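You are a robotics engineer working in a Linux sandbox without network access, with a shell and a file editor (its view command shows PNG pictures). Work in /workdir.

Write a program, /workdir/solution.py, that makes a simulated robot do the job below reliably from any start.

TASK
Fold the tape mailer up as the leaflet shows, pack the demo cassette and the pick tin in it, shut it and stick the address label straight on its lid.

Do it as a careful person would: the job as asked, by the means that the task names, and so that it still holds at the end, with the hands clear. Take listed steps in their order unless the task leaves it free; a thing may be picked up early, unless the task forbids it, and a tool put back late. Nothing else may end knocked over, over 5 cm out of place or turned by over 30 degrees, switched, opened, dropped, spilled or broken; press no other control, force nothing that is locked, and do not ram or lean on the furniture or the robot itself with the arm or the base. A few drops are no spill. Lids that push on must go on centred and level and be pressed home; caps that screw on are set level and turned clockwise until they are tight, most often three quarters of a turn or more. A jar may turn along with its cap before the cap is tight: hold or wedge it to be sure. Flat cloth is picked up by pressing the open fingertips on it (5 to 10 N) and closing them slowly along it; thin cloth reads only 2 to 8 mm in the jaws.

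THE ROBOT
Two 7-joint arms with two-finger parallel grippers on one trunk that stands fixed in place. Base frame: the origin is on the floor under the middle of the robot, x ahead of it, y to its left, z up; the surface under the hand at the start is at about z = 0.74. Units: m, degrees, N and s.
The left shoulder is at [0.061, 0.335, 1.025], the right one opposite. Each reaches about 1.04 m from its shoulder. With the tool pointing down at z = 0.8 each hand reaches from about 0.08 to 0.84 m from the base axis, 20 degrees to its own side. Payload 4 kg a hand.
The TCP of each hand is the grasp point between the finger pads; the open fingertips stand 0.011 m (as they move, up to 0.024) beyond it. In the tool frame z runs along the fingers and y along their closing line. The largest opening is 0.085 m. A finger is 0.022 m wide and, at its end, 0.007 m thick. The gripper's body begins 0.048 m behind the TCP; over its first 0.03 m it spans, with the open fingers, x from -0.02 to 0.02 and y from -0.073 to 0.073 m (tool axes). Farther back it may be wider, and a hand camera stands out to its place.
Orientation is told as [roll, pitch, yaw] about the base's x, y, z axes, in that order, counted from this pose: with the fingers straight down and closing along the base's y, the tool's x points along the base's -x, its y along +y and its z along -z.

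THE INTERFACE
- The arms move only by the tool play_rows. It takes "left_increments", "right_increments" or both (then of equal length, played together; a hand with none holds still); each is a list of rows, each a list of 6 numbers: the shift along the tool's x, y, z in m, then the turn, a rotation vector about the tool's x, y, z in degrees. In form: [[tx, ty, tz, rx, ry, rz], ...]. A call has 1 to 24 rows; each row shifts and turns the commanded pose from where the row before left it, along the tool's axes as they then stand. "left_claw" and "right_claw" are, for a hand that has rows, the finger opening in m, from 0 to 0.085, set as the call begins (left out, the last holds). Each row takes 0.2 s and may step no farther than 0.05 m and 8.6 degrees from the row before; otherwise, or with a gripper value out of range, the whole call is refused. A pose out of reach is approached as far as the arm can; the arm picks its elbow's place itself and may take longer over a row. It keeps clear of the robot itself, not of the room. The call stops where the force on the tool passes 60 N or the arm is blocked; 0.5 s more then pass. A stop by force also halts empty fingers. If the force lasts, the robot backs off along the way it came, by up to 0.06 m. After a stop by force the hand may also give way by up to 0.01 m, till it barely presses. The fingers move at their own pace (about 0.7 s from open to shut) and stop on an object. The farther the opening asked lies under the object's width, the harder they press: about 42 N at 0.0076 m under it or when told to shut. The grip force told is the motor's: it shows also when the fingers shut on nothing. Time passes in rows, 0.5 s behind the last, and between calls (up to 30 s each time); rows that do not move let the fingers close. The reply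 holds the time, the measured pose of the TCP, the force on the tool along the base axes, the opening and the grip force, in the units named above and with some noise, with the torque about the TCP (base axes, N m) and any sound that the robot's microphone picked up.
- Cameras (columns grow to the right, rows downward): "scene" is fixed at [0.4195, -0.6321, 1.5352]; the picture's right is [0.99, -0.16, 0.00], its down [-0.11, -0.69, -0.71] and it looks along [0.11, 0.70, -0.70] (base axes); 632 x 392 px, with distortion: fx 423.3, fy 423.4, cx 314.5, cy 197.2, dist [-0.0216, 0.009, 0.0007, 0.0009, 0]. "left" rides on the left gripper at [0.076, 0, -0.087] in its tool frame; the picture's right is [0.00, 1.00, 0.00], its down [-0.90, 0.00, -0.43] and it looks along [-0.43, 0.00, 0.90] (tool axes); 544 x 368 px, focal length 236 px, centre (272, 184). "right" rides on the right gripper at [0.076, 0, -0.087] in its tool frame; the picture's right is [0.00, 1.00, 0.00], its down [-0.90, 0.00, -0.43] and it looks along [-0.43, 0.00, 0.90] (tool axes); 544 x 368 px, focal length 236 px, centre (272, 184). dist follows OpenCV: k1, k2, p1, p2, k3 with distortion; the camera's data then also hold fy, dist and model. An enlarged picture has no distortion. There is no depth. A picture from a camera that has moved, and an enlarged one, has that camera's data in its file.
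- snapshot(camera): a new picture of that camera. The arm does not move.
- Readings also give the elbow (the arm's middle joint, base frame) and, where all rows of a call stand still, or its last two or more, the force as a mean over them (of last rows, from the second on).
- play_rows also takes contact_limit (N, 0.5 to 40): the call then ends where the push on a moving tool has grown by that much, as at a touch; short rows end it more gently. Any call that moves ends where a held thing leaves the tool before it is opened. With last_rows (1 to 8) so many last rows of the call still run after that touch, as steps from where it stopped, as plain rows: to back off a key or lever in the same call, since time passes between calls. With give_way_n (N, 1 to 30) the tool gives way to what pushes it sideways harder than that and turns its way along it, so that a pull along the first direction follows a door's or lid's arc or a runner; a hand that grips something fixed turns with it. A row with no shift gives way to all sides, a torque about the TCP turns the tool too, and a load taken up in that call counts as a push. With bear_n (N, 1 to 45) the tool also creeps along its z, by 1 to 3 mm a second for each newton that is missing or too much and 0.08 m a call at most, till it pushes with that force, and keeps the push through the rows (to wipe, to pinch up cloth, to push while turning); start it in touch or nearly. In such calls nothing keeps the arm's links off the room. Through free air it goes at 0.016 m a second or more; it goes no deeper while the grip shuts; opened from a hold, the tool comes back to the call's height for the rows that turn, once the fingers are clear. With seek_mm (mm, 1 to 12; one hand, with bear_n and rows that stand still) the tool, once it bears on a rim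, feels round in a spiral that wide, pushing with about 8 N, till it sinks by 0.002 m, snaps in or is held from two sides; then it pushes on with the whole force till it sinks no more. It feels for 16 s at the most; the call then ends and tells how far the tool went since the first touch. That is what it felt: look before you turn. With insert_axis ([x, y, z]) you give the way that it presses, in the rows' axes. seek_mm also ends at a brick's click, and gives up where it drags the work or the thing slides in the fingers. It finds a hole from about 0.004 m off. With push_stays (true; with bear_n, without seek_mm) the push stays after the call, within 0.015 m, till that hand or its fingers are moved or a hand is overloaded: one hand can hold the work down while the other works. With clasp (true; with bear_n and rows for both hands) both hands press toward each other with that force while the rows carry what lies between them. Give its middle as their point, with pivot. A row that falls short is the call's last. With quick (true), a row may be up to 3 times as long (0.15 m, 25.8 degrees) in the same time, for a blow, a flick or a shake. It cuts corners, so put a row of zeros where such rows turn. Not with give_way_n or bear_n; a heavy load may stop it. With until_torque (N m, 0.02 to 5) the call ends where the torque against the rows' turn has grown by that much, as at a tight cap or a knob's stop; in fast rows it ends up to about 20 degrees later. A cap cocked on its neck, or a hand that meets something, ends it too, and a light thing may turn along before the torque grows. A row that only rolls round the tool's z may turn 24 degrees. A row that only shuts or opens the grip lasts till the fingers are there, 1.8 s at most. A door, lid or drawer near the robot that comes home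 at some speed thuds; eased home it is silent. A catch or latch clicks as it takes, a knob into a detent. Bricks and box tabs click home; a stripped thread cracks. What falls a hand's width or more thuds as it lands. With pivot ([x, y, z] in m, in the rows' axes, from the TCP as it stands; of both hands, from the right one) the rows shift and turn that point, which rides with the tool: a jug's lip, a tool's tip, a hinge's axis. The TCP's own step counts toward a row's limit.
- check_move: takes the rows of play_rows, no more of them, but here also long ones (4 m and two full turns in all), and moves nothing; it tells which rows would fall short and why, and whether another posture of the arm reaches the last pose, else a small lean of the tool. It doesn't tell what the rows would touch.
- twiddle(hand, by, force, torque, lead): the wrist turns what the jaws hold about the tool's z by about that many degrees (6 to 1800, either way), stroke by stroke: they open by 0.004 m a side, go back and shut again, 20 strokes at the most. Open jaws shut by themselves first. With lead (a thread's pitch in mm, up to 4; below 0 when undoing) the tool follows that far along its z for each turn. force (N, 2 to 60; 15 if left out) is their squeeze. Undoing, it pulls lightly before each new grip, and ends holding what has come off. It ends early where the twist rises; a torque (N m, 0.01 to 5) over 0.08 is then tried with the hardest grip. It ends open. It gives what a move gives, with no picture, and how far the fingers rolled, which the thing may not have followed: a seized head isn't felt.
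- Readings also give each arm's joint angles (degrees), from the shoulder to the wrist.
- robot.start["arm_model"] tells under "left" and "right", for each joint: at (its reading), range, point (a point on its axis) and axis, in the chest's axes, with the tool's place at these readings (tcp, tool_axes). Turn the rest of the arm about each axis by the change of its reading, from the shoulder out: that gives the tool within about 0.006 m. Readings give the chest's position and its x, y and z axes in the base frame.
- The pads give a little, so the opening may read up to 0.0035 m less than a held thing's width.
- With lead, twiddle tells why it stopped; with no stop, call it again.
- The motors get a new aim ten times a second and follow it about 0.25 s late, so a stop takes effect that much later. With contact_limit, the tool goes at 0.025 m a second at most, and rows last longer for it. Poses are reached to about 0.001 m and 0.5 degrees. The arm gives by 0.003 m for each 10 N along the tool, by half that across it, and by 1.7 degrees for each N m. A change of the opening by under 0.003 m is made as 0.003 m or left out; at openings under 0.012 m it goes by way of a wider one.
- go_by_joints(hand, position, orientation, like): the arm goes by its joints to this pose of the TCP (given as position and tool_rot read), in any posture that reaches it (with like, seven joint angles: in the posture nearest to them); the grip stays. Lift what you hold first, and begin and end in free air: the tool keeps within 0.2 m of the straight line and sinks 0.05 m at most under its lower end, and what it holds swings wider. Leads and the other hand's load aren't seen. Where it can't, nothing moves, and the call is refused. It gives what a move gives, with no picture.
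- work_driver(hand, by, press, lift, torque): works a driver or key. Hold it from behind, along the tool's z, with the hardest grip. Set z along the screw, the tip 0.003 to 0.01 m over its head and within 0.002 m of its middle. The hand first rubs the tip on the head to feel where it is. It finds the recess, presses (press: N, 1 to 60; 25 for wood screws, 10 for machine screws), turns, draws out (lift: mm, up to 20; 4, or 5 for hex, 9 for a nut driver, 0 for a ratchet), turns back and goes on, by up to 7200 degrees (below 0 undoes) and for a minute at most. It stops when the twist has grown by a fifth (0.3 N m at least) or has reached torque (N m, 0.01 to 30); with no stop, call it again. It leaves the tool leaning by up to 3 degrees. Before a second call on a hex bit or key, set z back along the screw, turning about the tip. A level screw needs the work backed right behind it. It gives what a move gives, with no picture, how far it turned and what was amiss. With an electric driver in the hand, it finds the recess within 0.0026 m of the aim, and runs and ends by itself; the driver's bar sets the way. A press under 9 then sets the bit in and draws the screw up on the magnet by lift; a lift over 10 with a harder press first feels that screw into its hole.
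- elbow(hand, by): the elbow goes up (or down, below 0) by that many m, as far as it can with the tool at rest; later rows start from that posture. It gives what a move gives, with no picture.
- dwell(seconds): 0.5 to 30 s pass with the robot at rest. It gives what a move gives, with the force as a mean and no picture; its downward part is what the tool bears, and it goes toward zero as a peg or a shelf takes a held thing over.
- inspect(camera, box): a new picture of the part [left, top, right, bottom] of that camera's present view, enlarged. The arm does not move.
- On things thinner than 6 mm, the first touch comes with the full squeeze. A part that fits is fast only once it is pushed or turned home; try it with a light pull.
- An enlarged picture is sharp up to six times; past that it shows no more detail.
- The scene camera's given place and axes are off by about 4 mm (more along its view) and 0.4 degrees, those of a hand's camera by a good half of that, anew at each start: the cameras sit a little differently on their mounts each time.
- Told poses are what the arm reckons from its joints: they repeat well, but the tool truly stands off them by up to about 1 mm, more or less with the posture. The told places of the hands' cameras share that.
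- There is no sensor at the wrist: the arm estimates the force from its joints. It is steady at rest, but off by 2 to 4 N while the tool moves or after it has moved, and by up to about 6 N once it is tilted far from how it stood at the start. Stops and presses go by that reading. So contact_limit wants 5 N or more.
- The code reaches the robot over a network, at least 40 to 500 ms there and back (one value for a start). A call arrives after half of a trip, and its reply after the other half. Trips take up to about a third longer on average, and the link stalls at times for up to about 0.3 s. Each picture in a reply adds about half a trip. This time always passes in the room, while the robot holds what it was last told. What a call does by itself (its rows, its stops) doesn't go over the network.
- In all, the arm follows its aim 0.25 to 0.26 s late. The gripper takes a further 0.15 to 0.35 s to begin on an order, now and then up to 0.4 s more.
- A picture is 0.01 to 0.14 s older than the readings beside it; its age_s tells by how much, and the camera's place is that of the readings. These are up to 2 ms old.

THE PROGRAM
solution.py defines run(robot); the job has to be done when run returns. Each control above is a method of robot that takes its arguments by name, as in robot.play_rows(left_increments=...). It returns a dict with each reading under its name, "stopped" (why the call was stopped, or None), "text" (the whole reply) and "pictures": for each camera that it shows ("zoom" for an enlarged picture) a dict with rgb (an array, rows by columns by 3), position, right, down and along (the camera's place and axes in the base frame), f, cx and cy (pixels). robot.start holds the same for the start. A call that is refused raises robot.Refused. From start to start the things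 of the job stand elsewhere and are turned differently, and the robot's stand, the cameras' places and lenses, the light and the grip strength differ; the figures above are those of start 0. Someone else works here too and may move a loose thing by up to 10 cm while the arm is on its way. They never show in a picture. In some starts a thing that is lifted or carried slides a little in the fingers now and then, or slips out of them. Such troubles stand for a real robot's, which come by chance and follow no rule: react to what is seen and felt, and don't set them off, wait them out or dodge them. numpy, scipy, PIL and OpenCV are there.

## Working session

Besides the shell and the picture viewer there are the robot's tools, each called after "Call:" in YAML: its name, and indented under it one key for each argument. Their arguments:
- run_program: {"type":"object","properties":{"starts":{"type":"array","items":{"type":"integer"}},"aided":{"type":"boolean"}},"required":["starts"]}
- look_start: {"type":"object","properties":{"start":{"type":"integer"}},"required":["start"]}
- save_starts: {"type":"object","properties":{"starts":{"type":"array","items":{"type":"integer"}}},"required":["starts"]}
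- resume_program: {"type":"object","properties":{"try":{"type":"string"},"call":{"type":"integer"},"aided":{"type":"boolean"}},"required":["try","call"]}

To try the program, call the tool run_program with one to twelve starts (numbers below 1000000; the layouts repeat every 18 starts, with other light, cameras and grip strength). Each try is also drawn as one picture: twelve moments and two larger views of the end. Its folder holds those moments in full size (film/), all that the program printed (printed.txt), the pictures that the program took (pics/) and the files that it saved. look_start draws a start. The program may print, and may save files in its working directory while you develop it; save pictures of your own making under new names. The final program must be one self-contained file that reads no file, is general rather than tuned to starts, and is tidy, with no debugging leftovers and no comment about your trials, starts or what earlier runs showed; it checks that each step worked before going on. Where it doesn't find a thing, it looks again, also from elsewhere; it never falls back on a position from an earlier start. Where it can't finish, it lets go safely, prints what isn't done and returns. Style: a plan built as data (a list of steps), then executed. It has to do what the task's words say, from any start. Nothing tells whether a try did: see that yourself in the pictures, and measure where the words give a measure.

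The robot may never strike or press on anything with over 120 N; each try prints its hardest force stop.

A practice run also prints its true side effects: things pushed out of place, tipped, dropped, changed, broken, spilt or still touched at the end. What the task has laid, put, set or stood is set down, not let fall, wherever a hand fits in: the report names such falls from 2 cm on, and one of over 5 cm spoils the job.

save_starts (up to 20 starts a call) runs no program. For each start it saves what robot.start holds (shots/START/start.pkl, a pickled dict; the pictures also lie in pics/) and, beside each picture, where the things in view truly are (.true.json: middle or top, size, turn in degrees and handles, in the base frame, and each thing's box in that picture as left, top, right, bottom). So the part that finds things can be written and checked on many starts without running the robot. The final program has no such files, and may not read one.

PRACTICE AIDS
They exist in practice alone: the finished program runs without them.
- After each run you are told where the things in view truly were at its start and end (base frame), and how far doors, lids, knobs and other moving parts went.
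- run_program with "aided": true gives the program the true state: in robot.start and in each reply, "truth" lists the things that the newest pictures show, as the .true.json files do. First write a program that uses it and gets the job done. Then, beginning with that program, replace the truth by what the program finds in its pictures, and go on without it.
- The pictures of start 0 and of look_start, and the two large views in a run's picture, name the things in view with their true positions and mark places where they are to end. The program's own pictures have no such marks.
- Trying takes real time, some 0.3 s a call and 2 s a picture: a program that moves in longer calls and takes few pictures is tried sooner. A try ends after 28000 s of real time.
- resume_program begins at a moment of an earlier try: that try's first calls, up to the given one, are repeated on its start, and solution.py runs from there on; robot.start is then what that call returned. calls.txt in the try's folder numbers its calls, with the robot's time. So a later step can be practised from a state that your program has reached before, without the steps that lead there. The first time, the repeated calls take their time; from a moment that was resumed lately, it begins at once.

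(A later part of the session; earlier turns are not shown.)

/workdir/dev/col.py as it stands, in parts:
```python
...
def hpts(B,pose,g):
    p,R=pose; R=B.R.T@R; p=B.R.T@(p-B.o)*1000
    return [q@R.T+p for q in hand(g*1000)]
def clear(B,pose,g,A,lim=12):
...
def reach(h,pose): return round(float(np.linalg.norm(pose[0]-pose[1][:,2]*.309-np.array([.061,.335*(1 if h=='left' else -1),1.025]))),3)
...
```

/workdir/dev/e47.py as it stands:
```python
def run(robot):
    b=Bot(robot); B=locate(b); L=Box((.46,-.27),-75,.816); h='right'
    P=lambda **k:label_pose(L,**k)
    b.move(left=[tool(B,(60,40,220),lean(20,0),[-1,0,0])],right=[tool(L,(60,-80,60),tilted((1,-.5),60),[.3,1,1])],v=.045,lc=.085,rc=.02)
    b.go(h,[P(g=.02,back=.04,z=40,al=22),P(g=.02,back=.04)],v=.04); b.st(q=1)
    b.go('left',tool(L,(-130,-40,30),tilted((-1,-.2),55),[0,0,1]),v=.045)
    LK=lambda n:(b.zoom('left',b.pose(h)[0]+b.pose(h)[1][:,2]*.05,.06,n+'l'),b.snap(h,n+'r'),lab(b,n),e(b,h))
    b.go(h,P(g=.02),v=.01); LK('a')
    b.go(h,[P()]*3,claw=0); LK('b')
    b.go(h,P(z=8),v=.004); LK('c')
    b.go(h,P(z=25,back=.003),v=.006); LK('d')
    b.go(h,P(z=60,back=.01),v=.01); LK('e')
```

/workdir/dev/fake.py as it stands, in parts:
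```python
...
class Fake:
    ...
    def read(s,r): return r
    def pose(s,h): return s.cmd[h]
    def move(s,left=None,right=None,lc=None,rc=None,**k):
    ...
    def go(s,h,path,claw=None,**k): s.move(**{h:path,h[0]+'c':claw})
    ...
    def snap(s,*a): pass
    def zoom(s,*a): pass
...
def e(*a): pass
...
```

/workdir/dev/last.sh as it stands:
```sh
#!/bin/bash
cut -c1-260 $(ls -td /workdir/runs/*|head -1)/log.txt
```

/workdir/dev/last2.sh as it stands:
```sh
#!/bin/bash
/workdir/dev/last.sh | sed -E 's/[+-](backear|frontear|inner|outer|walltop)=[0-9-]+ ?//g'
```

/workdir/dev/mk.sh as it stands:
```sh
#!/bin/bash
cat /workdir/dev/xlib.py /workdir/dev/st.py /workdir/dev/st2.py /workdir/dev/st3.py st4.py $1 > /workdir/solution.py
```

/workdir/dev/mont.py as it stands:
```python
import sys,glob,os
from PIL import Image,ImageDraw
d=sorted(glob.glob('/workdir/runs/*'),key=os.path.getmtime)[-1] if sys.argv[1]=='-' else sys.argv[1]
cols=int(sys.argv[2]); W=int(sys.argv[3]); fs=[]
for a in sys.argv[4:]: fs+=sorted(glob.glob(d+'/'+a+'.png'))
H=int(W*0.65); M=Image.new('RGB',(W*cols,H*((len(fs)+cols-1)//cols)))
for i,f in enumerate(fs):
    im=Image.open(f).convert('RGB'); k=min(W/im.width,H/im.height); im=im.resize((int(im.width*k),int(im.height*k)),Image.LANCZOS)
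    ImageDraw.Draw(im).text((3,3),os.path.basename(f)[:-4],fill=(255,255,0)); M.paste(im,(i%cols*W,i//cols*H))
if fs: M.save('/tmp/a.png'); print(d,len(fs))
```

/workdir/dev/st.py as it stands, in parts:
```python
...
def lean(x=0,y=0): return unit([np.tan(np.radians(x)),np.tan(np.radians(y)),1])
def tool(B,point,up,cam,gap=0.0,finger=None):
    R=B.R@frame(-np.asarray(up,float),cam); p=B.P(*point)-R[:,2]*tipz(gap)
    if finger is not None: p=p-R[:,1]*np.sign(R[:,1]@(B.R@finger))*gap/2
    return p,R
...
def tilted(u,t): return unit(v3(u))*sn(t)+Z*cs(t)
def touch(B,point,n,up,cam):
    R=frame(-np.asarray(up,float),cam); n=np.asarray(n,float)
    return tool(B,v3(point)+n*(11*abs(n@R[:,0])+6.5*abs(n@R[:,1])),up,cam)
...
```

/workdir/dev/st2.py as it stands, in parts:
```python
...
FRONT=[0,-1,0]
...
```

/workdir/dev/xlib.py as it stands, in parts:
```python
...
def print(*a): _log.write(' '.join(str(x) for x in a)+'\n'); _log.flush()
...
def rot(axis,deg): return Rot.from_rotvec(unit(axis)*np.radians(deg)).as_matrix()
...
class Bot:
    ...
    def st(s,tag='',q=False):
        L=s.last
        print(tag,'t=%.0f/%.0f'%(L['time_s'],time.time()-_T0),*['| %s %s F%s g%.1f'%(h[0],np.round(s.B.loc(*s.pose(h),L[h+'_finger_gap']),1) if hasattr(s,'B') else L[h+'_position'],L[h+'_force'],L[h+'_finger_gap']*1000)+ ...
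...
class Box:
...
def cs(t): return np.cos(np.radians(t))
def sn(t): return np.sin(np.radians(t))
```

Call:
resume_program:
  try: "065_start9"
  call: 313
  aided: true

```text
start 9: the program crashed; ended at 465 s after 2 calls; force stops 0; side effects: none; picture: runs/067_start9/film.png
truly, at the start (base frame, m): tape mailer middle [0.494, 0.085, 0.741], turned 153.0 degrees; demo cassette middle [0.575, 0.369, 0.786], turned 9.0 degrees; tape mailer inside top [0.492, 0.082, 0.743], turned 153.0 degrees; pick tin middle [0.587, 0.3, 0.76], turned 9.0 degrees; address label middle [0.46, -0.27, 0.816], turned -75.0 degrees; order board middle [0.58, 0.339, 0.751], turned 9.0 degrees; tape mailer right front ear middle [0.438, 0.198, 0.741], turned to -0.0 degrees (shut 90.0, open 0.0); tape mailer front wall middle [0.529, 0.153, 0.741], turned to 0.0 degrees (shut 90.0, open 0.0); tape mailer lid middle [0.426, -0.05, 0.741], turned to -0.0 degrees (shut 90.0, open 0.0); tape mailer left lid wing middle [0.507, -0.091, 0.741], turned to 0.0 degrees (shut 90.0, open 0.0); tape mailer tuck flap middle [0.393, -0.113, 0.741], turned to -0.0 degrees (shut 90.0, open 0.0); tape mailer left front ear middle [0.618, 0.107, 0.741], turned to -0.0 degrees (shut 90.0, open 0.0); label feeder middle [0.513, -0.256, 0.777], turned -75.0 degrees; tape mailer back wall middle [0.46, 0.017, 0.741], turned to -0.0 degrees (shut 90.0, open 0.0); tape mailer right outer wall middle [0.395, 0.136, 0.741], turned to -0.0 degrees (shut 90.0, open 0.0); tape mailer left back ear middle [0.55, -0.027, 0.741], turned to 0.0 degrees (shut 90.0, open 0.0)
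truly, at the end (base frame, m): pick tin middle [0.556, 0.237, 0.749], turned 9.0 degrees; address label middle [0.46, -0.27, 0.816], turned -75.0 degrees; tape mailer right wall top middle [0.447, 0.141, 0.797], turned to 78.5 degrees (shut 90.0, open 0.0); tape mailer lid middle [0.448, 0.06, 0.794], turned to 91.4 degrees (shut 90.0, open 0.0); tape mailer right outer wall middle [0.447, 0.144, 0.769], turned to 89.6 degrees (shut 90.0, open 0.0); tape mailer right inner wall middle [0.447, 0.137, 0.771], turned to 100.6 degrees (shut 90.0, open 0.0); tape mailer right lid wing middle [0.446, 0.133, 0.774], turned to 88.9 degrees (shut 90.0, open 0.0); tape mailer front wall middle [0.497, 0.061, 0.769], turned to 89.1 degrees (shut 90.0, open 0.0); tape mailer tuck flap middle [0.494, 0.061, 0.768], turned to 88.1 degrees (shut 90.0, open 0.0); tape mailer left wall top middle [0.448, -0.02, 0.797], turned to 78.0 degrees (shut 90.0, open 0.0); tape mailer left lid wing middle [0.447, -0.012, 0.774], turned to 88.9 degrees (shut 90.0, open 0.0); tape mailer back wall middle [0.4, 0.06, 0.769], turned to 91.3 degrees (shut 90.0, open 0.0); tape mailer left inner wall middle [0.448, -0.016, 0.771], turned to 101.1 degrees (shut 90.0, open 0.0); tape mailer left outer wall middle [0.448, -0.023, 0.769], turned to 89.6 degrees (shut 90.0, open 0.0); order board middle [0.58, 0.339, 0.751], turned 9.0 degrees; label feeder middle [0.513, -0.256, 0.777], turned -75.0 degrees
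truly, parts that move: tape mailer right front ear turns from 90 (shut) to 0 (open) degrees: -0 at the start, -0 to -0 on the way, -0 at the end; tape mailer front wall turns from 90 (shut) to 0 (open) degrees: 0 at the start, 0 to 89.1 on the way, 89.1 at the end; tape mailer lid turns from 90 (shut) to 0 (open) degrees: -0 at the start, -0 to 91.4 on the way, 91.4 at the end; tape mailer left lid wing turns from 90 (shut) to 0 (open) degrees: 0 at the start, 0 to 88.9 on the way, 88.9 at the end; tape mailer tuck flap turns from 90 (shut) to 0 (open) degrees: -0 at the start, -0 to 88.1 on the way, 88.1 at the end; tape mailer left front ear turns from 90 (shut) to 0 (open) degrees: -0 at the start, -0 to -0 on the way, -0 at the end; tape mailer back wall turns from 90 (shut) to 0 (open) degrees: -0 at the start, -0 to 91.3 on the way, 91.3 at the end; tape mailer right outer wall turns from 90 (shut) to 0 (open) degrees: -0 at the start, -0 to 89.6 on the way, 89.6 at the end
Traceback (most recent call last):
  File "solution.py", line 635, in run
    b=Bot(robot); B=locate(b); L=Box((.46,-.27),-75,.816); h='right'
                    ~~~~~~^^^
  File "solution.py", line 148, in locate
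    b.snap('scene'); m=b.truth['tape mailer']; b.B=Box(m['centre'],m['yaw']); b.angles('loc'); return b.B
                       ~~~~~~~^^^^^^^^^^^^^^^
KeyError: 'tape mailer'
```

```bash
cd /workdir/dev; sed -i 's/B=locate(b); L=/B=b.B=Box((.448,.06),90); L=/' e47.py; ./mk.sh e47.py
```

```text
(no output)
```

Call:
resume_program:
  try: "065_start9"
  call: 313
  aided: true

```text
start 9: the program ran to its end; ended at 490 s after 24 calls; force stops 0; side effects: post label is still touched; picture: runs/068_start9/film.png
truly, at the start (base frame, m): tape mailer middle [0.494, 0.085, 0.741], turned 153.0 degrees; demo cassette middle [0.575, 0.369, 0.786], turned 9.0 degrees; tape mailer inside top [0.492, 0.082, 0.743], turned 153.0 degrees; pick tin middle [0.587, 0.3, 0.76], turned 9.0 degrees; address label middle [0.46, -0.27, 0.816], turned -75.0 degrees; order board middle [0.58, 0.339, 0.751], turned 9.0 degrees; tape mailer right front ear middle [0.438, 0.198, 0.741], turned to -0.0 degrees (shut 90.0, open 0.0); tape mailer front wall middle [0.529, 0.153, 0.741], turned to 0.0 degrees (shut 90.0, open 0.0); tape mailer lid middle [0.426, -0.05, 0.741], turned to -0.0 degrees (shut 90.0, open 0.0); tape mailer left lid wing middle [0.507, -0.091, 0.741], turned to 0.0 degrees (shut 90.0, open 0.0); tape mailer tuck flap middle [0.393, -0.113, 0.741], turned to -0.0 degrees (shut 90.0, open 0.0); tape mailer left front ear middle [0.618, 0.107, 0.741], turned to -0.0 degrees (shut 90.0, open 0.0); label feeder middle [0.513, -0.256, 0.777], turned -75.0 degrees; tape mailer back wall middle [0.46, 0.017, 0.741], turned to -0.0 degrees (shut 90.0, open 0.0); tape mailer right outer wall middle [0.395, 0.136, 0.741], turned to -0.0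 degrees (shut 90.0, open 0.0); tape mailer left back ear middle [0.55, -0.027, 0.741], turned to 0.0 degrees (shut 90.0, open 0.0)
truly, at the end (base frame, m): pick tin middle [0.556, 0.237, 0.749], turned 9.0 degrees; address label middle [0.459, -0.284, 0.865], turned -73.0 degrees; tape mailer left wall top middle [0.448, -0.02, 0.797], turned to 78.0 degrees (shut 90.0, open 0.0); label feeder middle [0.513, -0.256, 0.777], turned -75.0 degrees; tape mailer left outer wall middle [0.448, -0.023, 0.769], turned to 89.6 degrees (shut 90.0, open 0.0); tape mailer left inner wall middle [0.448, -0.016, 0.771], turned to 101.1 degrees (shut 90.0, open 0.0); tape mailer back wall middle [0.4, 0.06, 0.769], turned to 91.3 degrees (shut 90.0, open 0.0); tape mailer lid middle [0.448, 0.06, 0.794], turned to 91.4 degrees (shut 90.0, open 0.0); tape mailer front wall middle [0.497, 0.061, 0.769], turned to 89.1 degrees (shut 90.0, open 0.0); tape mailer right wall top middle [0.447, 0.141, 0.797], turned to 78.5 degrees (shut 90.0, open 0.0); tape mailer right inner wall middle [0.447, 0.137, 0.771], turned to 100.6 degrees (shut 90.0, open 0.0); tape mailer right outer wall middle [0.447, 0.144, 0.769], turned to 89.6 degrees (shut 90.0, open 0.0)
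truly, parts that move: tape mailer right front ear turns from 90 (shut) to 0 (open) degrees: -0 at the start, -0 to -0 on the way, -0 at the end; tape mailer front wall turns from 90 (shut) to 0 (open) degrees: 0 at the start, 0 to 89.1 on the way, 89.1 at the end; tape mailer lid turns from 90 (shut) to 0 (open) degrees: -0 at the start, -0 to 91.4 on the way, 91.4 at the end; tape mailer left lid wing turns from 90 (shut) to 0 (open) degrees: 0 at the start, 0 to 88.9 on the way, 88.9 at the end; tape mailer tuck flap turns from 90 (shut) to 0 (open) degrees: -0 at the start, -0 to 88.1 on the way, 88.1 at the end; tape mailer left front ear turns from 90 (shut) to 0 (open) degrees: -0 at the start, -0 to -0 on the way, -0 at the end; tape mailer back wall turns from 90 (shut) to 0 (open) degrees: -0 at the start, -0 to 91.3 on the way, 91.3 at the end; tape mailer right outer wall turns from 90 (shut) to 0 (open) degrees: -0 at the start, -0 to 89.6 on the way, 89.6 at the end
```

```bash
cd /workdir/dev; ./last2.sh; python3 mont.py - 4 420 al bl cl dl el br dr er
```

```text
 t=473/10 | l [ 64.2  40.2 231.2] F[0.1, -0.4, -1.2] g85.3 q[-25, 20, -52, 107, -3, 52, 67] | r [-398.4    3.4   87.8] F[0.9, -1.5, -0.5] g20.0 q[-46, 62, -5, 98, 133, -82, -109]
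a {'centre': [0.46, -0.27, 0.816], 'size': [0.08, 0.056, 0.0], 'yaw': -75.0, 'tilt': 0, 'foot_top_z': [0.815, 0.816]}
    right err [ 0.4  1.4 -0.9] F [-1.2 -0.8 -0.6] gap 20.0 t=478 
b {'centre': [0.46, -0.269, 0.82], 'size': [0.08, 0.056, 0.0], 'yaw': -75.0, 'tilt': 0, 'foot_top_z': [0.815, 0.824]}
    right err [1.9 1.4 3.1] F [-3.1 -1.5  6.6] gap 0.8 t=481 
c {'centre': [0.46, -0.271, 0.822], 'size': [0.08, 0.056, 0.0], 'yaw': -75.0, 'tilt': 7, 'foot_top_z': [0.815, 0.829]}
    right err [ 0.4  1.2 -0. ] F [-1.4 -0.9 -1.3] gap 0.4 t=483 
d {'centre': [0.46, -0.276, 0.831], 'size': [0.08, 0.056, 0.0], 'yaw': -74.0, 'tilt': 21, 'foot_top_z': [0.815, 0.847]}
    right err [ 0.8  1.  -0. ] F [-1.4 -0.8 -2. ] gap 0.4 t=486 
e {'centre': [0.459, -0.284, 0.865], 'size': [0.08, 0.056, 0.0], 'yaw': -73.0, 'tilt': 25, 'foot_top_z': [0.846, 0.884]}
    right err [ 0.2  1.1 -0.8] F [-1.6 -1.3 -1.5] gap 0.4 t=489 
/workdir/runs/068_start9 8
```

View /tmp/a.png

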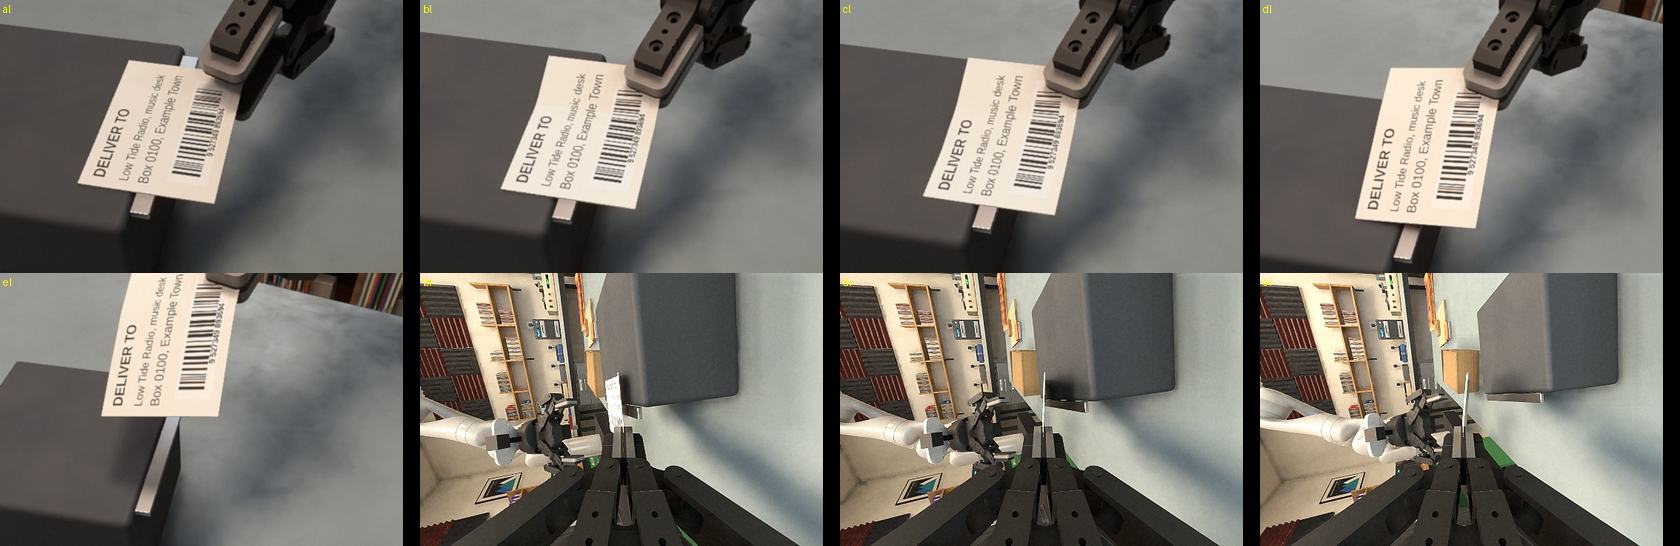

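```bash
cd /workdir/dev
cat > st4.py <<'E'
def lab(b,t=''):
    l=b.truth['address label']; print(t,{k:v for k,v in l.items() if k not in('name','box','size')})
def label_grip(L,al,be=0,phi=20,g=0,back=0,z=0,pivot=(28,-19,0)):
    """the hand at the label's free corner; al tips it about the short side, be about the long side"""
    Q=rot([0,-1,0],al)@rot([-1,0,0],be); U=Q@[cs(phi),-sn(phi),0]; cam=Q@[sn(phi),cs(phi),0]
    p=np.array(pivot)+Q@(np.array([28,-19,0])-pivot)+Z*z+U*back
    return tool(L,p,U,cam,g)
E
cat > e48.py <<'E'
def run(robot):
    b=Bot(robot); B=b.B=Box((.448,.06),90); L=Box((.46,-.27),-75,.816); h='right'; o='left'
    P=lambda al=4,be=10,**k:label_grip(L,al,be,**k)
    b.move(left=[tool(B,(130,0,160),lean(25,0),FRONT)],right=[tool(L,(60,-80,60),tilted((1,-.5),60),[.3,1,1])],v=.045,lc=0,rc=.02)
    b.go(h,[P(12,g=.02,back=30,z=40),P(g=.02,back=30)],v=.04); b.st(q=1)
    LK=lambda n:(b.zoom('scene',b.pose(h)[0]+b.pose(h)[1][:,2]*.05,.06,n+'s'),b.snap(o,n+'l'),b.snap(h,n+'r'),lab(b,n),e(b,h),e(b,o))
    b.go(h,P(g=.02),v=.01)
    b.go(h,[P()]*3,claw=0); LK('a')
    b.go(h,[P(4,18,z=8),P(4,22,z=20),P(4,15,z=40)],v=.004); LK('b')
    T=Box(B.P(20,0,0),270,.74+.056); Q=lambda al=21,**k:label_grip(T,al,0,pivot=(-40,0,0),**k)
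    b.go(h,[P(15,0,z=70),Q(z=50),Q(z=15)],v=.025); LK('c'); b.st(q=1)
    b.go(h,Q(z=-1),v=.004); LK('d')
    F=lambda x,y,z:touch(B,(x,y,56+z),Z,lean(25,0),FRONT)
    b.go(o,[F(52,0,40),F(52,0,8)],v=.03); b.go(o,F(52,0,-2),v=.003); LK('e')
    b.go(h,[Q(z=-1)]*3,claw=.014); LK('f')
    b.go(h,[Q(z=-1,back=30)],v=.004); LK('g')
    b.go(h,[Q(z=30,back=80)],v=.03); LK('h')
    b.go(o,F(52,0,30),v=.01); LK('i')
E
./mk.sh e48.py; cat > c5.py <<'E'
exec(open('/workdir/dev/fake.py').read()); exec(open('/workdir/dev/st4.py').read())
B=Box((.448,.06),90); L=Box((.46,-.27),-75,.816)
for k in [dict(g=.02,back=30),dict(g=.02),{}]:
    P=label_grip(L,4,10,**k); print(reach('right',P),np.round(P[1],2).tolist(),np.vstack(hpts(L,P,k.get('g',0)))[:,2].min())
A={'front':89,'back':91,'lid':90,'tuck':88,'fear+':90,'bear+':90,'out+':90,'top+':80,'in+':100,'fear-':90,'bear-':90,'out-':90,'top-':80,'in-':100,'wing+':86,'wing-':86}
T=Box(B.P(20,0,0),270,.74+.056)
for phi in (0,20,50):
  for bk in (0,15,30):
    P=label_grip(T,21,0,pivot=(-40,0,0),phi=phi,back=bk,g=.014); print(phi,reach('right',P),clear(B,P,.014,A,25),hh(B,P,.014,touch(B,(52,0,54),Z,lean(25,0),FRONT),0))
E
python3 c5.py
```

```text
0.51 [[0.99, -0.15, 0.08], [-0.1, -0.11, 0.99], [-0.14, -0.98, -0.12]] -51.164630726604415
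0.495 [[0.99, -0.15, 0.08], [-0.1, -0.11, 0.99], [-0.14, -0.98, -0.12]] -54.90851505641185
0.495 [[0.99, -0.15, 0.08], [-0.1, -0.11, 0.99], [-0.14, -0.98, -0.12]] -51.77861882586374
0 0.386 {'f:back': 18, 'H:back': 10, 'f:lid': 7, 'H:lid': 8, 'H:fear-': 20, 'H:bear-': 7, 'H:out-': 3, 'H:top-': 3, 'H:in-': 4, 'H:wing-': 8} 47
0 0.383 {'f:back': 21, 'H:back': 17, 'f:lid': 12, 'H:lid': 18, 'H:bear-': 17, 'H:out-': 13, 'H:top-': 13, 'H:in-': 14, 'H:wing-': 18} 62
0 0.379 {'f:back': 25, 'f:lid': 18, 'H:out-': 23, 'H:top-': 23, 'H:in-': 25} 77
20 0.288 {'f:back': 15, 'H:back': 1, 'f:lid': 6, 'H:lid': 3, 'H:bear-': 3, 'H:out-': 0, 'H:top-': 0, 'H:in-': 1, 'H:wing-': 4} 47
20 0.278 {'f:back': 15, 'H:back': 11, 'f:lid': 10, 'H:lid': 13, 'H:bear-': 13, 'H:out-': 8, 'H:top-': 9, 'H:in-': 10, 'H:wing-': 14} 62
20 0.268 {'f:back': 16, 'H:back': 21, 'f:lid': 15, 'H:lid': 23, 'H:bear-': 23, 'H:out-': 19, 'H:top-': 20, 'H:in-': 21, 'H:wing-': 24} 76
50 0.257 {'f:back': 8, 'H:back': 7, 'f:lid': 3, 'H:lid': 7, 'H:bear-': 11, 'H:out-': 11, 'H:top-': 10, 'H:in-': 10, 'H:wing-': 9} 42
50 0.244 {'f:back': 8, 'H:back': 18, 'f:lid': 6, 'H:lid': 18, 'H:bear-': 19, 'H:out-': 16, 'H:top-': 18, 'H:in-': 18, 'H:wing-': 20} 55
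50 0.23 {'f:back': 11, 'f:lid': 11} 69
```

```bash
cd /workdir/dev; sed -i 's/phi=20/phi=8/' st4.py; sed -i 's/al=21/al=26/' e48.py; sed -i 's/T,21,0/T,26,0/; s/(0,20,50)/(8,)/' c5.py; ./mk.sh e48.py; python3 c5.py
```

```text
0.569 [[0.98, -0.15, -0.12], [0.11, -0.11, 0.99], [-0.16, -0.98, -0.09]] -55.21960912981304
0.55 [[0.98, -0.15, -0.12], [0.11, -0.11, 0.99], [-0.16, -0.98, -0.09]] -58.015185947501976
0.551 [[0.98, -0.15, -0.12], [0.11, -0.11, 0.99], [-0.16, -0.98, -0.09]] -54.975471901929815
8 0.341 {'f:back': 21, 'H:back': 14, 'f:lid': 13, 'H:lid': 16, 'H:bear-': 16, 'H:out-': 12, 'H:top-': 12, 'H:in-': 13, 'H:wing-': 16} 47
8 0.334 {'f:back': 24, 'H:back': 24, 'f:lid': 19, 'H:out-': 22, 'H:top-': 23, 'H:in-': 23} 60
8 0.328 {} 71
```

Call:
resume_program:
  try: "065_start9"
  call: 313
  aided: true

```text
start 9: the program ran to its end; ended at 509 s after 41 calls; force stops 0; side effects: none; picture: runs/069_start9/film.png
truly, at the start (base frame, m): tape mailer middle [0.494, 0.085, 0.741], turned 153.0 degrees; demo cassette middle [0.575, 0.369, 0.786], turned 9.0 degrees; tape mailer inside top [0.492, 0.082, 0.743], turned 153.0 degrees; pick tin middle [0.587, 0.3, 0.76], turned 9.0 degrees; address label middle [0.46, -0.27, 0.816], turned -75.0 degrees; order board middle [0.58, 0.339, 0.751], turned 9.0 degrees; tape mailer right front ear middle [0.438, 0.198, 0.741], turned to -0.0 degrees (shut 90.0, open 0.0); tape mailer front wall middle [0.529, 0.153, 0.741], turned to 0.0 degrees (shut 90.0, open 0.0); tape mailer lid middle [0.426, -0.05, 0.741], turned to -0.0 degrees (shut 90.0, open 0.0); tape mailer left lid wing middle [0.507, -0.091, 0.741], turned to 0.0 degrees (shut 90.0, open 0.0); tape mailer tuck flap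 middle [0.393, -0.113, 0.741], turned to -0.0 degrees (shut 90.0, open 0.0); tape mailer left front ear middle [0.618, 0.107, 0.741], turned to -0.0 degrees (shut 90.0, open 0.0); label feeder middle [0.513, -0.256, 0.777], turned -75.0 degrees; tape mailer back wall middle [0.46, 0.017, 0.741], turned to -0.0 degrees (shut 90.0, open 0.0); tape mailer right outer wall middle [0.395, 0.136, 0.741], turned to -0.0 degrees (shut 90.0, open 0.0); tape mailer left back ear middle [0.55, -0.027, 0.741], turned to 0.0 degrees (shut 90.0, open 0.0)
truly, at the end (base frame, m): tape mailer middle [0.448, 0.06, 0.741], turned 90.0 degrees; pick tin middle [0.556, 0.237, 0.749], turned 9.0 degrees; address label middle [0.449, 0.08, 0.796], turned -90.0 degrees; tape mailer right wall top middle [0.447, 0.14, 0.797], turned to 78.5 degrees (shut 90.0, open 0.0); tape mailer right lid wing middle [0.446, 0.133, 0.774], turned to 88.9 degrees (shut 90.0, open 0.0); tape mailer right inner wall middle [0.447, 0.137, 0.771], turned to 100.6 degrees (shut 90.0, open 0.0); tape mailer lid middle [0.448, 0.06, 0.794], turned to 91.5 degrees (shut 90.0, open 0.0); tape mailer right outer wall middle [0.447, 0.144, 0.769], turned to 89.6 degrees (shut 90.0, open 0.0); tape mailer right front ear middle [0.476, 0.14, 0.768], turned to 89.4 degrees (shut 90.0, open 0.0); tape mailer left wall top middle [0.448, -0.02, 0.797], turned to 77.9 degrees (shut 90.0, open 0.0); tape mailer back wall middle [0.4, 0.06, 0.769], turned to 91.3 degrees (shut 90.0, open 0.0); tape mailer tuck flap middle [0.494, 0.06, 0.768], turned to 88.0 degrees (shut 90.0, open 0.0); tape mailer front wall middle [0.497, 0.061, 0.769], turned to 89.2 degrees (shut 90.0, open 0.0); tape mailer left lid wing middle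 [0.447, -0.012, 0.774], turned to 88.9 degrees (shut 90.0, open 0.0); tape mailer left back ear middle [0.421, -0.02, 0.767], turned to 89.4 degrees (shut 90.0, open 0.0); tape mailer left inner wall middle [0.448, -0.016, 0.771], turned to 101.2 degrees (shut 90.0, open 0.0)
truly, parts that move: tape mailer right front ear turns from 90 (shut) to 0 (open) degrees: -0 at the start, -0 to 89.4 on the way, 89.4 at the end; tape mailer front wall turns from 90 (shut) to 0 (open) degrees: 0 at the start, 0 to 89.2 on the way, 89.2 at the end; tape mailer lid turns from 90 (shut) to 0 (open) degrees: -0 at the start, -0 to 91.5 on the way, 91.5 at the end; tape mailer left lid wing turns from 90 (shut) to 0 (open) degrees: 0 at the start, 0 to 88.9 on the way, 88.9 at the end; tape mailer tuck flap turns from 90 (shut) to 0 (open) degrees: -0 at the start, -0 to 88.1 on the way, 88 at the end; tape mailer left front ear turns from 90 (shut) to 0 (open) degrees: -0 at the start, -0 to 89.4 on the way, 89.4 at the end; tape mailer back wall turns from 90 (shut) to 0 (open) degrees: -0 at the start, -0 to 91.3 on the way, 91.3 at the end; tape mailer right outer wall turns from 90 (shut) to 0 (open) degrees: -0 at the start, -0 to 89.6 on the way, 89.6 at the end
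```

```bash
cd /workdir/dev; ./last2.sh; python3 mont.py - 4 420 cs ds es fs gs hs is il dl el fr gr
```

```text
 t=474/14 | l [129.9   0.3 159.8] F[0.5, 0.4, -0.4] g0.0 q[-19, 24, -25, 110, -20, 48, 10] | r [-392.    -3.1   78.9] F[1.4, -2.7, 0.0] g20.0 q[-41, 76, -6, 79, 137, -99, -121]
a {'centre': [0.46, -0.27, 0.818], 'yaw': -75.0, 'tilt': 0, 'foot_top_z': [0.815, 0.82]}
    right err [0.6 1.7 1.7] F [-2.6 -0.1  3.3] gap 0.4 t=477 
    left err [-0.1  0.4 -0.1] F [ 0.5 -0.5 -0.3] gap 0.0 t=477 
b {'centre': [0.458, -0.271, 0.844], 'yaw': -72.0, 'tilt': 22, 'foot_top_z': [0.83, 0.858]}
    right err [ 1.2  1.5 -1.2] F [-2.3 -0.2  0.1] gap 0.4 t=483 
    left err [-0.1  0.3 -0.1] F [ 0.6 -0.5 -0.4] gap 0.0 t=483 
c {'centre': [0.45, 0.083, 0.825], 'yaw': -89.0, 'tilt': 31, 'foot_top_z': [0.803, 0.847]}
    right err [ 1.2 -0.7 -0.8] F [-1.6 -1.2  0. ] gap 0.4 t=489 
    left err [-0.1  0.3 -0.1] F [0.3 0.9 0. ] gap 0.0 t=489 
 t=489/61 | l [129.9   0.3 159.9] F[-0.9, 0.3, 0.0] g0.0 q[-19, 24, -25, 110, -20, 48, 10] | r [  0.1  18.1 100.1] F[1.2, -1.6, 0.0] g0.4 q[-2, 54, -25, 127, 63, -45, -78]
d {'centre': [0.45, 0.084, 0.813], 'yaw': -90.0, 'tilt': 26, 'foot_top_z': [0.794, 0.831]}
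    right err [ 1.3 -0.3 -0.1] F [-1.5  0.1  0.1] gap 0.4 t=491 
    left err [-0.1  0.3 -0.1] F [ 0.3  0.9 -0.1] gap 0.0 t=491 
e {'centre': [0.45, 0.084, 0.812], 'yaw': -89.0, 'tilt': 39, 'foot_top_z': [0.794, 0.831]}
    right err [ 1.7 -0.3 -0.3] F [-0.3 -0.6 -1.8] gap 0.4 t=496 
    left err [-0.1  0.5  1.8] F [ 0.3 -0.5  6. ] gap 0.0 t=496 
f {'centre': [0.45, 0.084, 0.81], 'yaw': -89.0, 'tilt': 26, 'foot_top_z': [0.794, 0.826]}
    right err [ 0.8 -0.3 -0.3] F [-1.7 -0.9 -1.2] gap 14.0 t=499 
    left err [-0.1  0.4  1.1] F [ 0.4 -0.9  4.5] gap 0.0 t=499 
g {'centre': [0.449, 0.08, 0.796], 'yaw': -90.0, 'tilt': 3, 'foot_top_z': [0.794, 0.797]}
    right err [ 1.1 -0.7  0. ] F [-0.7 -0.6 -0.6] gap 14.0 t=503 
    left err [-0.1  0.4  1.1] F [ 0.4 -0.7  4.8] gap 0.0 t=503 
h {'centre': [0.449, 0.08, 0.796], 'yaw': -90.0, 'tilt': 3, 'foot_top_z': [0.794, 0.797]}
    right err [ 0.6 -0.1  0.2] F [-1.2 -0.6 -1.2] gap 14.0 t=505 
    left err [-0.1  0.4  1.1] F [ 0.7 -0.8  4.8] gap 0.0 t=505 
i {'centre': [0.449, 0.08, 0.796], 'yaw': -90.0, 'tilt': 3, 'foot_top_z': [0.794, 0.797]}
    right err [ 0.8 -0.2 -0.3] F [-1.2 -0.5 -1. ] gap 14.0 t=508 
    left err [-0.1  0.9  0. ] F [-0.3 -0.3  0.6] gap 0.0 t=508 
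/workdir/runs/069_start9 12
```

View /tmp/a.png

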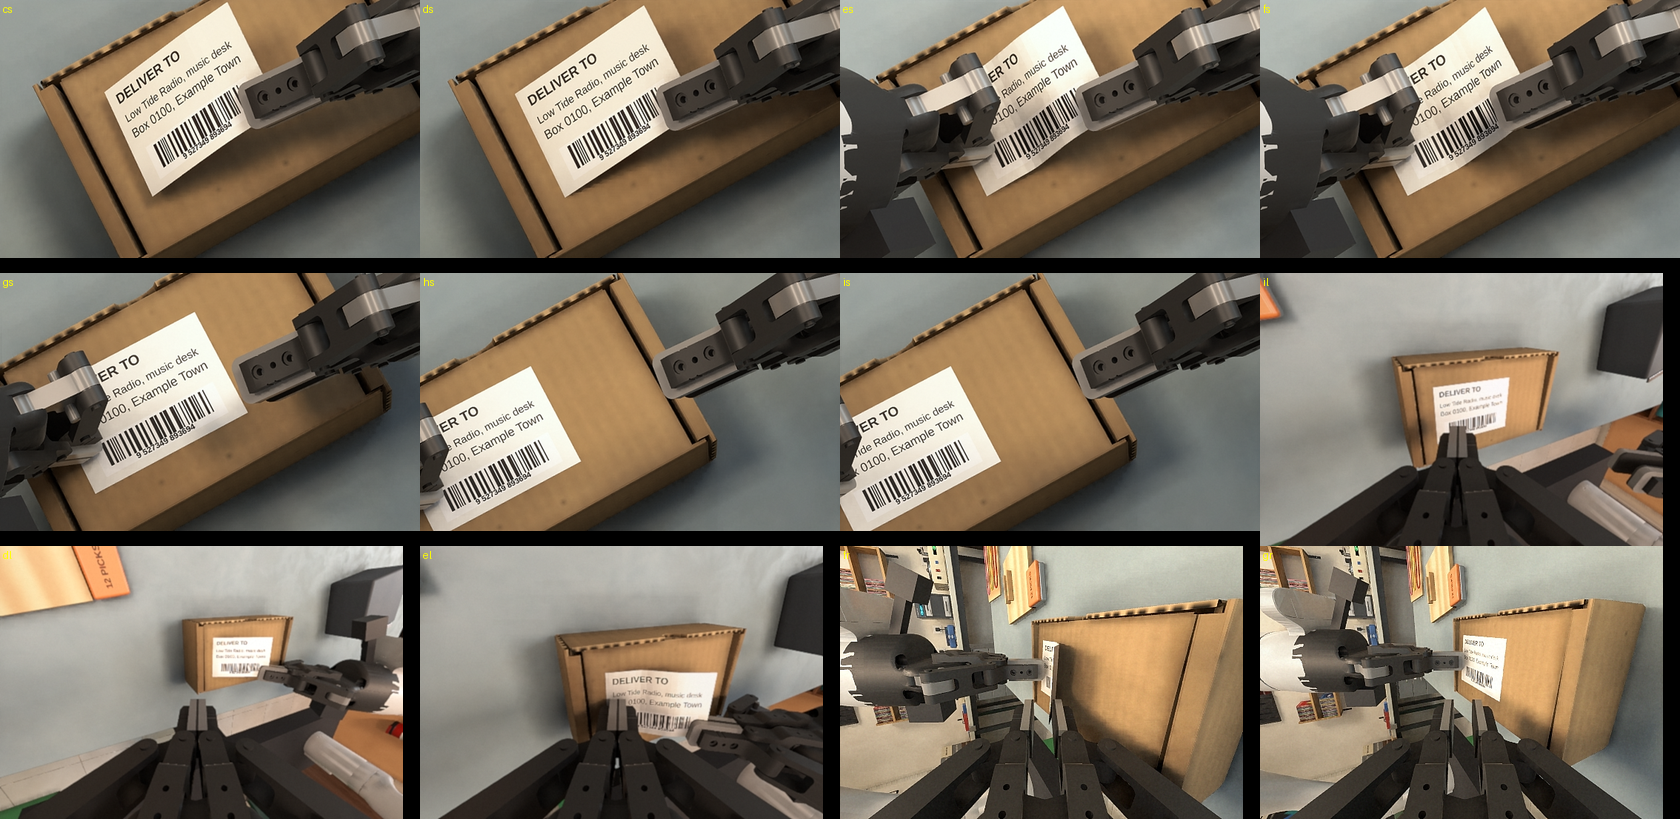

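```bash
cd /workdir/dev; for r in 045 050 051 052 057 059 060 061; do echo "== $r"; awk '/^def run/{p=1} p' ../runs/${r}_start9/solution.py; done; ls ../shots; nproc; free -g | head -2
```

```text
== 045
def run(robot):
    b=Bot(robot); B=carry(b,'left',np.array([.562,.038,90])); h='left'; o='right'; b.go(h,[tool(B,(100,-54,130),lean(10,0),[1,-1,0])]); hold=back_wall(b); need(b,'back wall',80); B=locate(b)
    b.go(h,[hold[1],hold[0]],v=.045)
    b.move(left=tool(B,(100,-40,130),lean(20,0),FRONT),right=tool(B,(-170,60,260),lean(-20,0),[-1,-1,0]),v=.045)
    B=carry(b,'left',np.array([.42,.03,90]))
    hold=holder(B,'right',(-20,-8),lean(-38,-10),FRONT)
    b.move(left=[tool(B,(100,-54,120),lean(10,0),[1,-1,0]),tool(B,(150,-60,120),lean(30,0),FRONT),tool(B,(160,-70,110),lean(42,0),FRONT)],right=[tool(B,(-170,-8,170),lean(-38,-10),FRONT),hold[0],hold[0]],rc=0,lc=0,v=.045); bear(b,o,hold); B=locate(b)
    ears(b,h); B=locate(b); nudge(b,h); need(b,'right back ear',78); B=locate(b); e(b,o); side(b,h,False); need(b,'right outer wall',80)
    s=1; LK=lambda n:look(b,n+str(s),(s*70,0,50),.1)
    T=lambda x,y,z,t:tool(B,(s*x,y,z),lean(0,-t),FRONT)
    b.claw(h,.03); b.go(h,[T(74,0,28,10),T(74,25,28,44)]); e(b,h,'tilted'); LK('m')
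    b.claw(h,.018); b.go(h,T(77.5,25,26,44)); e(b,h,'18'); LK('n')
    for i,z in enumerate((15,9,4,0)):
        b.go(h,T(77.5,25,z,44),v=.003); e(b,h,'down'); LK('o%d'%i)
        if b.last['left_force'][2]>22: break
    b.claw(h,.006); e(b,h,'6'); LK('p')
    b.claw(h,.03); e(b,h,'open'); b.go(h,T(76,25,35,44)); LK('q'); e(b,o)
== 050
def run(robot):
    b=Bot(robot); B=locate(b); h='left'; o='right'; hold=back_wall(b); need(b,'back wall',80); B=locate(b)
    b.go(h,[hold[1],hold[0]],v=.045)
    b.move(left=tool(B,(100,-40,130),lean(20,0),FRONT),right=tool(B,(-170,60,260),lean(-20,0),[-1,-1,0]),v=.045)
    B=carry(b,'left',np.array([.42,.03,90]))
    hold=holder(B,'right',(-20,-8),lean(-38,-10),FRONT)
    b.move(left=[tool(B,(100,-54,120),lean(10,0),[1,-1,0]),tool(B,(150,-60,120),lean(30,0),FRONT),tool(B,(160,-70,110),lean(42,0),FRONT)],right=[tool(B,(-170,-8,170),lean(-38,-10),FRONT),hold[0],hold[0]],rc=0,lc=0,v=.045); bear(b,o,hold); B=locate(b)
    ears(b,h); B=locate(b); nudge(b,h); need(b,'right back ear',78); B=locate(b); e(b,o); side(b,h,False); need(b,'right outer wall',80)
    s=1; LK=lambda n:look(b,n+str(s),(s*70,0,50),.1)
    T=lambda x,y,z,t:tool(B,(s*x,y,z),lean(0,-t),FRONT)
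    b.claw(h,.03); b.go(h,[T(74,0,28,10),T(74,25,28,44)]); e(b,h,'tilted'); LK('m')
    b.claw(h,.018); b.go(h,T(77.5,25,26,44)); e(b,h,'18'); LK('n')
    for i,z in enumerate((15,9,4,0)):
        b.go(h,T(77.5,25,z,44),v=.003); e(b,h,'down'); LK('o%d'%i)
        if b.last['left_force'][2]>22: break
    b.claw(h,.006); e(b,h,'6'); LK('p')
    b.claw(h,.03); e(b,h,'open'); b.go(h,T(76,25,35,44)); LK('q'); e(b,o)
== 051
def run(robot):
    b=Bot(robot); B=locate(b); h='left'; o='right'; hold=holder(B,h,(115,-24),lean(45,0),FRONT); b.go(h,hold[2],v=.008); b.keep={h:hold[2]}; back_over(b); need(b,'back wall',80); need(b,'tuck flap',-50,45); B=locate(b)
    b.go(h,[hold[1],hold[0]],v=.045)
    b.move(left=tool(B,(100,-70,130),lean(20,0),FRONT),right=tool(B,(-170,60,260),lean(-20,0),[-1,-1,0]),v=.045)
    B=carry(b,'left',np.array([.42,.03,90]))
    hold=holder(B,'right',(-20,-8),lean(-38,-10),FRONT)
    b.move(left=[tool(B,(100,-74,120),lean(10,0),[1,-1,0]),tool(B,(150,-60,120),lean(30,0),FRONT),tool(B,(160,-70,110),lean(42,0),FRONT)],right=[tool(B,(-170,-8,170),lean(-38,-10),FRONT),hold[0],hold[0]],rc=0,lc=0,v=.045); bear(b,o,hold); B=locate(b)
    ears(b,h); B=locate(b); nudge(b,h); need(b,'right back ear',78); B=locate(b); e(b,o); side(b,h,False); need(b,'right outer wall',80)
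    s=1; LK=lambda n:look(b,n+str(s),(s*70,0,50),.1)
    T=lambda x,y,z,t:tool(B,(s*x,y,z),lean(0,-t),FRONT)
    b.claw(h,.03); b.go(h,[T(74,0,28,10),T(74,25,28,44)]); e(b,h,'tilted'); LK('m')
    b.claw(h,.018); b.go(h,T(77.5,25,26,44)); e(b,h,'18'); LK('n')
    for i,z in enumerate((15,9,4,0)):
        b.go(h,T(77.5,25,z,44),v=.003); e(b,h,'down'); LK('o%d'%i)
        if b.last['left_force'][2]>22: break
    b.claw(h,.006); e(b,h,'6'); LK('p')
    b.claw(h,.03); e(b,h,'open'); b.go(h,T(76,25,35,44)); LK('q'); e(b,o)
== 052
def run(robot):
    b=Bot(robot); B=locate(b); h='left'; o='right'
    hold=holder(B,'right',(-20,-8),lean(-38,-10),FRONT)
    b.move(left=[tool(B,(100,-74,120),lean(10,0),[1,-1,0]),tool(B,(150,-60,120),lean(30,0),FRONT),tool(B,(160,-70,110),lean(42,0),FRONT)],right=[tool(B,(-170,-8,170),lean(-38,-10),FRONT),hold[0],hold[0]],rc=0,lc=0,v=.045); bear(b,o,hold); B=locate(b)
    ears(b,h); B=locate(b); nudge(b,h); need(b,'right back ear',78); B=locate(b); e(b,o); side(b,h,False); need(b,'right outer wall',80)
    s=1; LK=lambda n:look(b,n+str(s),(s*70,0,50),.1)
    T=lambda x,y,z,t:tool(B,(s*x,y,z),lean(0,-t),FRONT)
    b.claw(h,.03); b.go(h,[T(74,0,28,10),T(74,25,28,44)]); e(b,h,'tilted'); LK('m')
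    b.claw(h,.018); b.go(h,T(77.5,25,26,44)); e(b,h,'18'); LK('n')
    for i,z in enumerate((15,9,4,0)):
        b.go(h,T(77.5,25,z,44),v=.003); e(b,h,'down'); LK('o%d'%i)
        if b.last['left_force'][2]>22: break
    b.claw(h,.006); e(b,h,'6'); LK('p')
    b.claw(h,.03); e(b,h,'open'); b.go(h,T(76,25,35,44)); LK('q'); e(b,o)
== 057
def run(robot):
    b=Bot(robot); h='left'; o='right'; s=1; b.B=B=Box((.419,.029),90)
    hold=holder(B,'right',(-20,-8),lean(-38,-10),FRONT); b.cmd[o]=hold[2]
    click(b,h,[hold[1],touch(B,(-10,12,50),Z,lean(-48,-15),FRONT)]); B=locate(b); b.st(q=1)
    leave=clamp(b,h); B=locate(b)
    h,o=o,h; s=-1
    b.go(h,[tool(B,(-160,-70,110),lean(-42,0),FRONT)],v=.045)
    ears(b,h); B=locate(b); side(b,h,True); need(b,'left outer wall',80)
    b.go(o,[leave[0]]*3+[leave[1]],claw=.03)
    click(b,h,[touch(B,(40,0,100),Z,lean(30,-20),FRONT),touch(B,(10,12,85),Z,lean(48,-20),FRONT)]); look(b,'z',r=.2)
== 059
def run(robot):
    b=Bot(robot); h='right'; o='left'; s=-1; B=Box((.42,.115),90)
    T=lambda y,z,t,B=B:tool(B,(80.4,y,z),lean(0,-t),FRONT)
    b.cmd[o]=T(-8,25,14); b.keep={o:b.cmd[o]}; leave=[T(-8,31,14),up(T(-8,31,14),.05)]; b.B=B=Box((.421,.115),90)
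    click(b,h,[touch(B,(40,0,100),Z,lean(30,-20),FRONT),touch(B,(10,12,85),Z,lean(48,-20),FRONT)],free=leave)
    T=lambda x,y,z,t:tool(B,(s*x,y,z),lean(0,-t),FRONT)
    b.go(h,[T(80,-19,37,31)]*3+[up(T(80,-19,37,31),.07)],claw=.025); look(b,'z',r=.2)
== 060
def run(robot):
    b=Bot(robot); B=locate(b)
    b.move(left=[tool(B,(120,-20,170),lean(20,-10),FRONT)],right=[tool(B,(-220,-30,200),lean(-10,-10),FRONT)],v=.045)
    pack_cassette(b,'left',(.575,.369,.786),9,B); B=locate(b); print(b.truth['demo cassette'])
    pack_tin(b,'left',(.587,.3,.76),9,B); look(b,'z',r=.12); print(b.truth['demo cassette'],b.truth['pick tin'])
== 061
def run(robot):
    b=Bot(robot); B=locate(b)
    b.move(left=[tool(B,(150,-30,150),lean(30,-10),FRONT)],right=[tool(B,(-100,-40,150),lean(-10,-10),FRONT)],v=.045)
    L=grab(b,'right',(.45,.06,90)); B=locate(b); wing(b,'left'); ungrab(b,'right',L); B=locate(b)
    b.move(left=[tool(B,(130,-30,150),lean(10,-15),FRONT)],right=[tool(B,(-150,-30,150),lean(-30,-10),FRONT)],v=.045)
    L=grab(b,'left'); B=locate(b); wing(b,'right'); ungrab(b,'left',L); look(b,'z',(0,20,90),.15)
0
1
10
11
12
13
14
15
16
17
2
3
4
5
6
7
8
9
2
               total        used        free      shared  buff/cache   available
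Mem:               3           0           3           0           0           3
```

Call:
save_starts:
  starts: [18,19,20,21,22,23,24,25,26,27,28,29,30,31,32,33,34,35]

```text
shots/18: start.pkl, pics/000_scene.true.json, pics/000_right.true.json, pics/000_left.true.json
shots/19: start.pkl, pics/000_scene.true.json, pics/000_right.true.json, pics/000_left.true.json
shots/20: start.pkl, pics/000_scene.true.json, pics/000_right.true.json, pics/000_left.true.json
shots/21: start.pkl, pics/000_scene.true.json, pics/000_right.true.json, pics/000_left.true.json
shots/22: start.pkl, pics/000_scene.true.json, pics/000_right.true.json, pics/000_left.true.json
shots/23: start.pkl, pics/000_scene.true.json, pics/000_right.true.json, pics/000_left.true.json
shots/24: start.pkl, pics/000_scene.true.json, pics/000_right.true.json, pics/000_left.true.json
shots/25: start.pkl, pics/000_scene.true.json, pics/000_right.true.json, pics/000_left.true.json
shots/26: start.pkl, pics/000_scene.true.json, pics/000_right.true.json, pics/000_left.true.json
shots/27: start.pkl, pics/000_scene.true.json, pics/000_right.true.json, pics/000_left.true.json
shots/28: start.pkl, pics/000_scene.true.json, pics/000_right.true.json, pics/000_left.true.json
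shots/29: start.pkl, pics/000_scene.true.json, pics/000_right.true.json, pics/000_left.true.json
shots/30: start.pkl, pics/000_scene.true.json, pics/000_right.true.json, pics/000_left.true.json
shots/31: start.pkl, pics/000_scene.true.json, pics/000_right.true.json, pics/000_left.true.json
shots/32: start.pkl, pics/000_scene.true.json, pics/000_right.true.json, pics/000_left.true.json
shots/33: start.pkl, pics/000_scene.true.json, pics/000_right.true.json, pics/000_left.true.json
shots/34: start.pkl, pics/000_scene.true.json, pics/000_right.true.json, pics/000_left.true.json
shots/35: start.pkl, pics/000_scene.true.json, pics/000_right.true.json, pics/000_left.true.json
```

```bash
cd /workdir/dev; python3 - <<'E'
from PIL import Image,ImageDraw
for name,cam,ids,W,cols in(('a','scene',range(0,36),330,6),('b','right',range(0,36),330,6)):
    ims=[Image.open(f'../shots/{i}/pics/000_{cam}.png').convert('RGB') for i in ids]; H=int(W*ims[0].height/ims[0].width)
    M=Image.new('RGB',(W*cols,H*((len(ims)+cols-1)//cols)))
    for k,(i,im) in enumerate(zip(ids,ims)):
        im=im.resize((W,H),Image.LANCZOS); ImageDraw.Draw(im).text((3,3),str(i),fill='yellow'); M.paste(im,(k%cols*W,k//cols*H))
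    M.save(f'/tmp/{name}.png')
E
```

```text
(no output)
```

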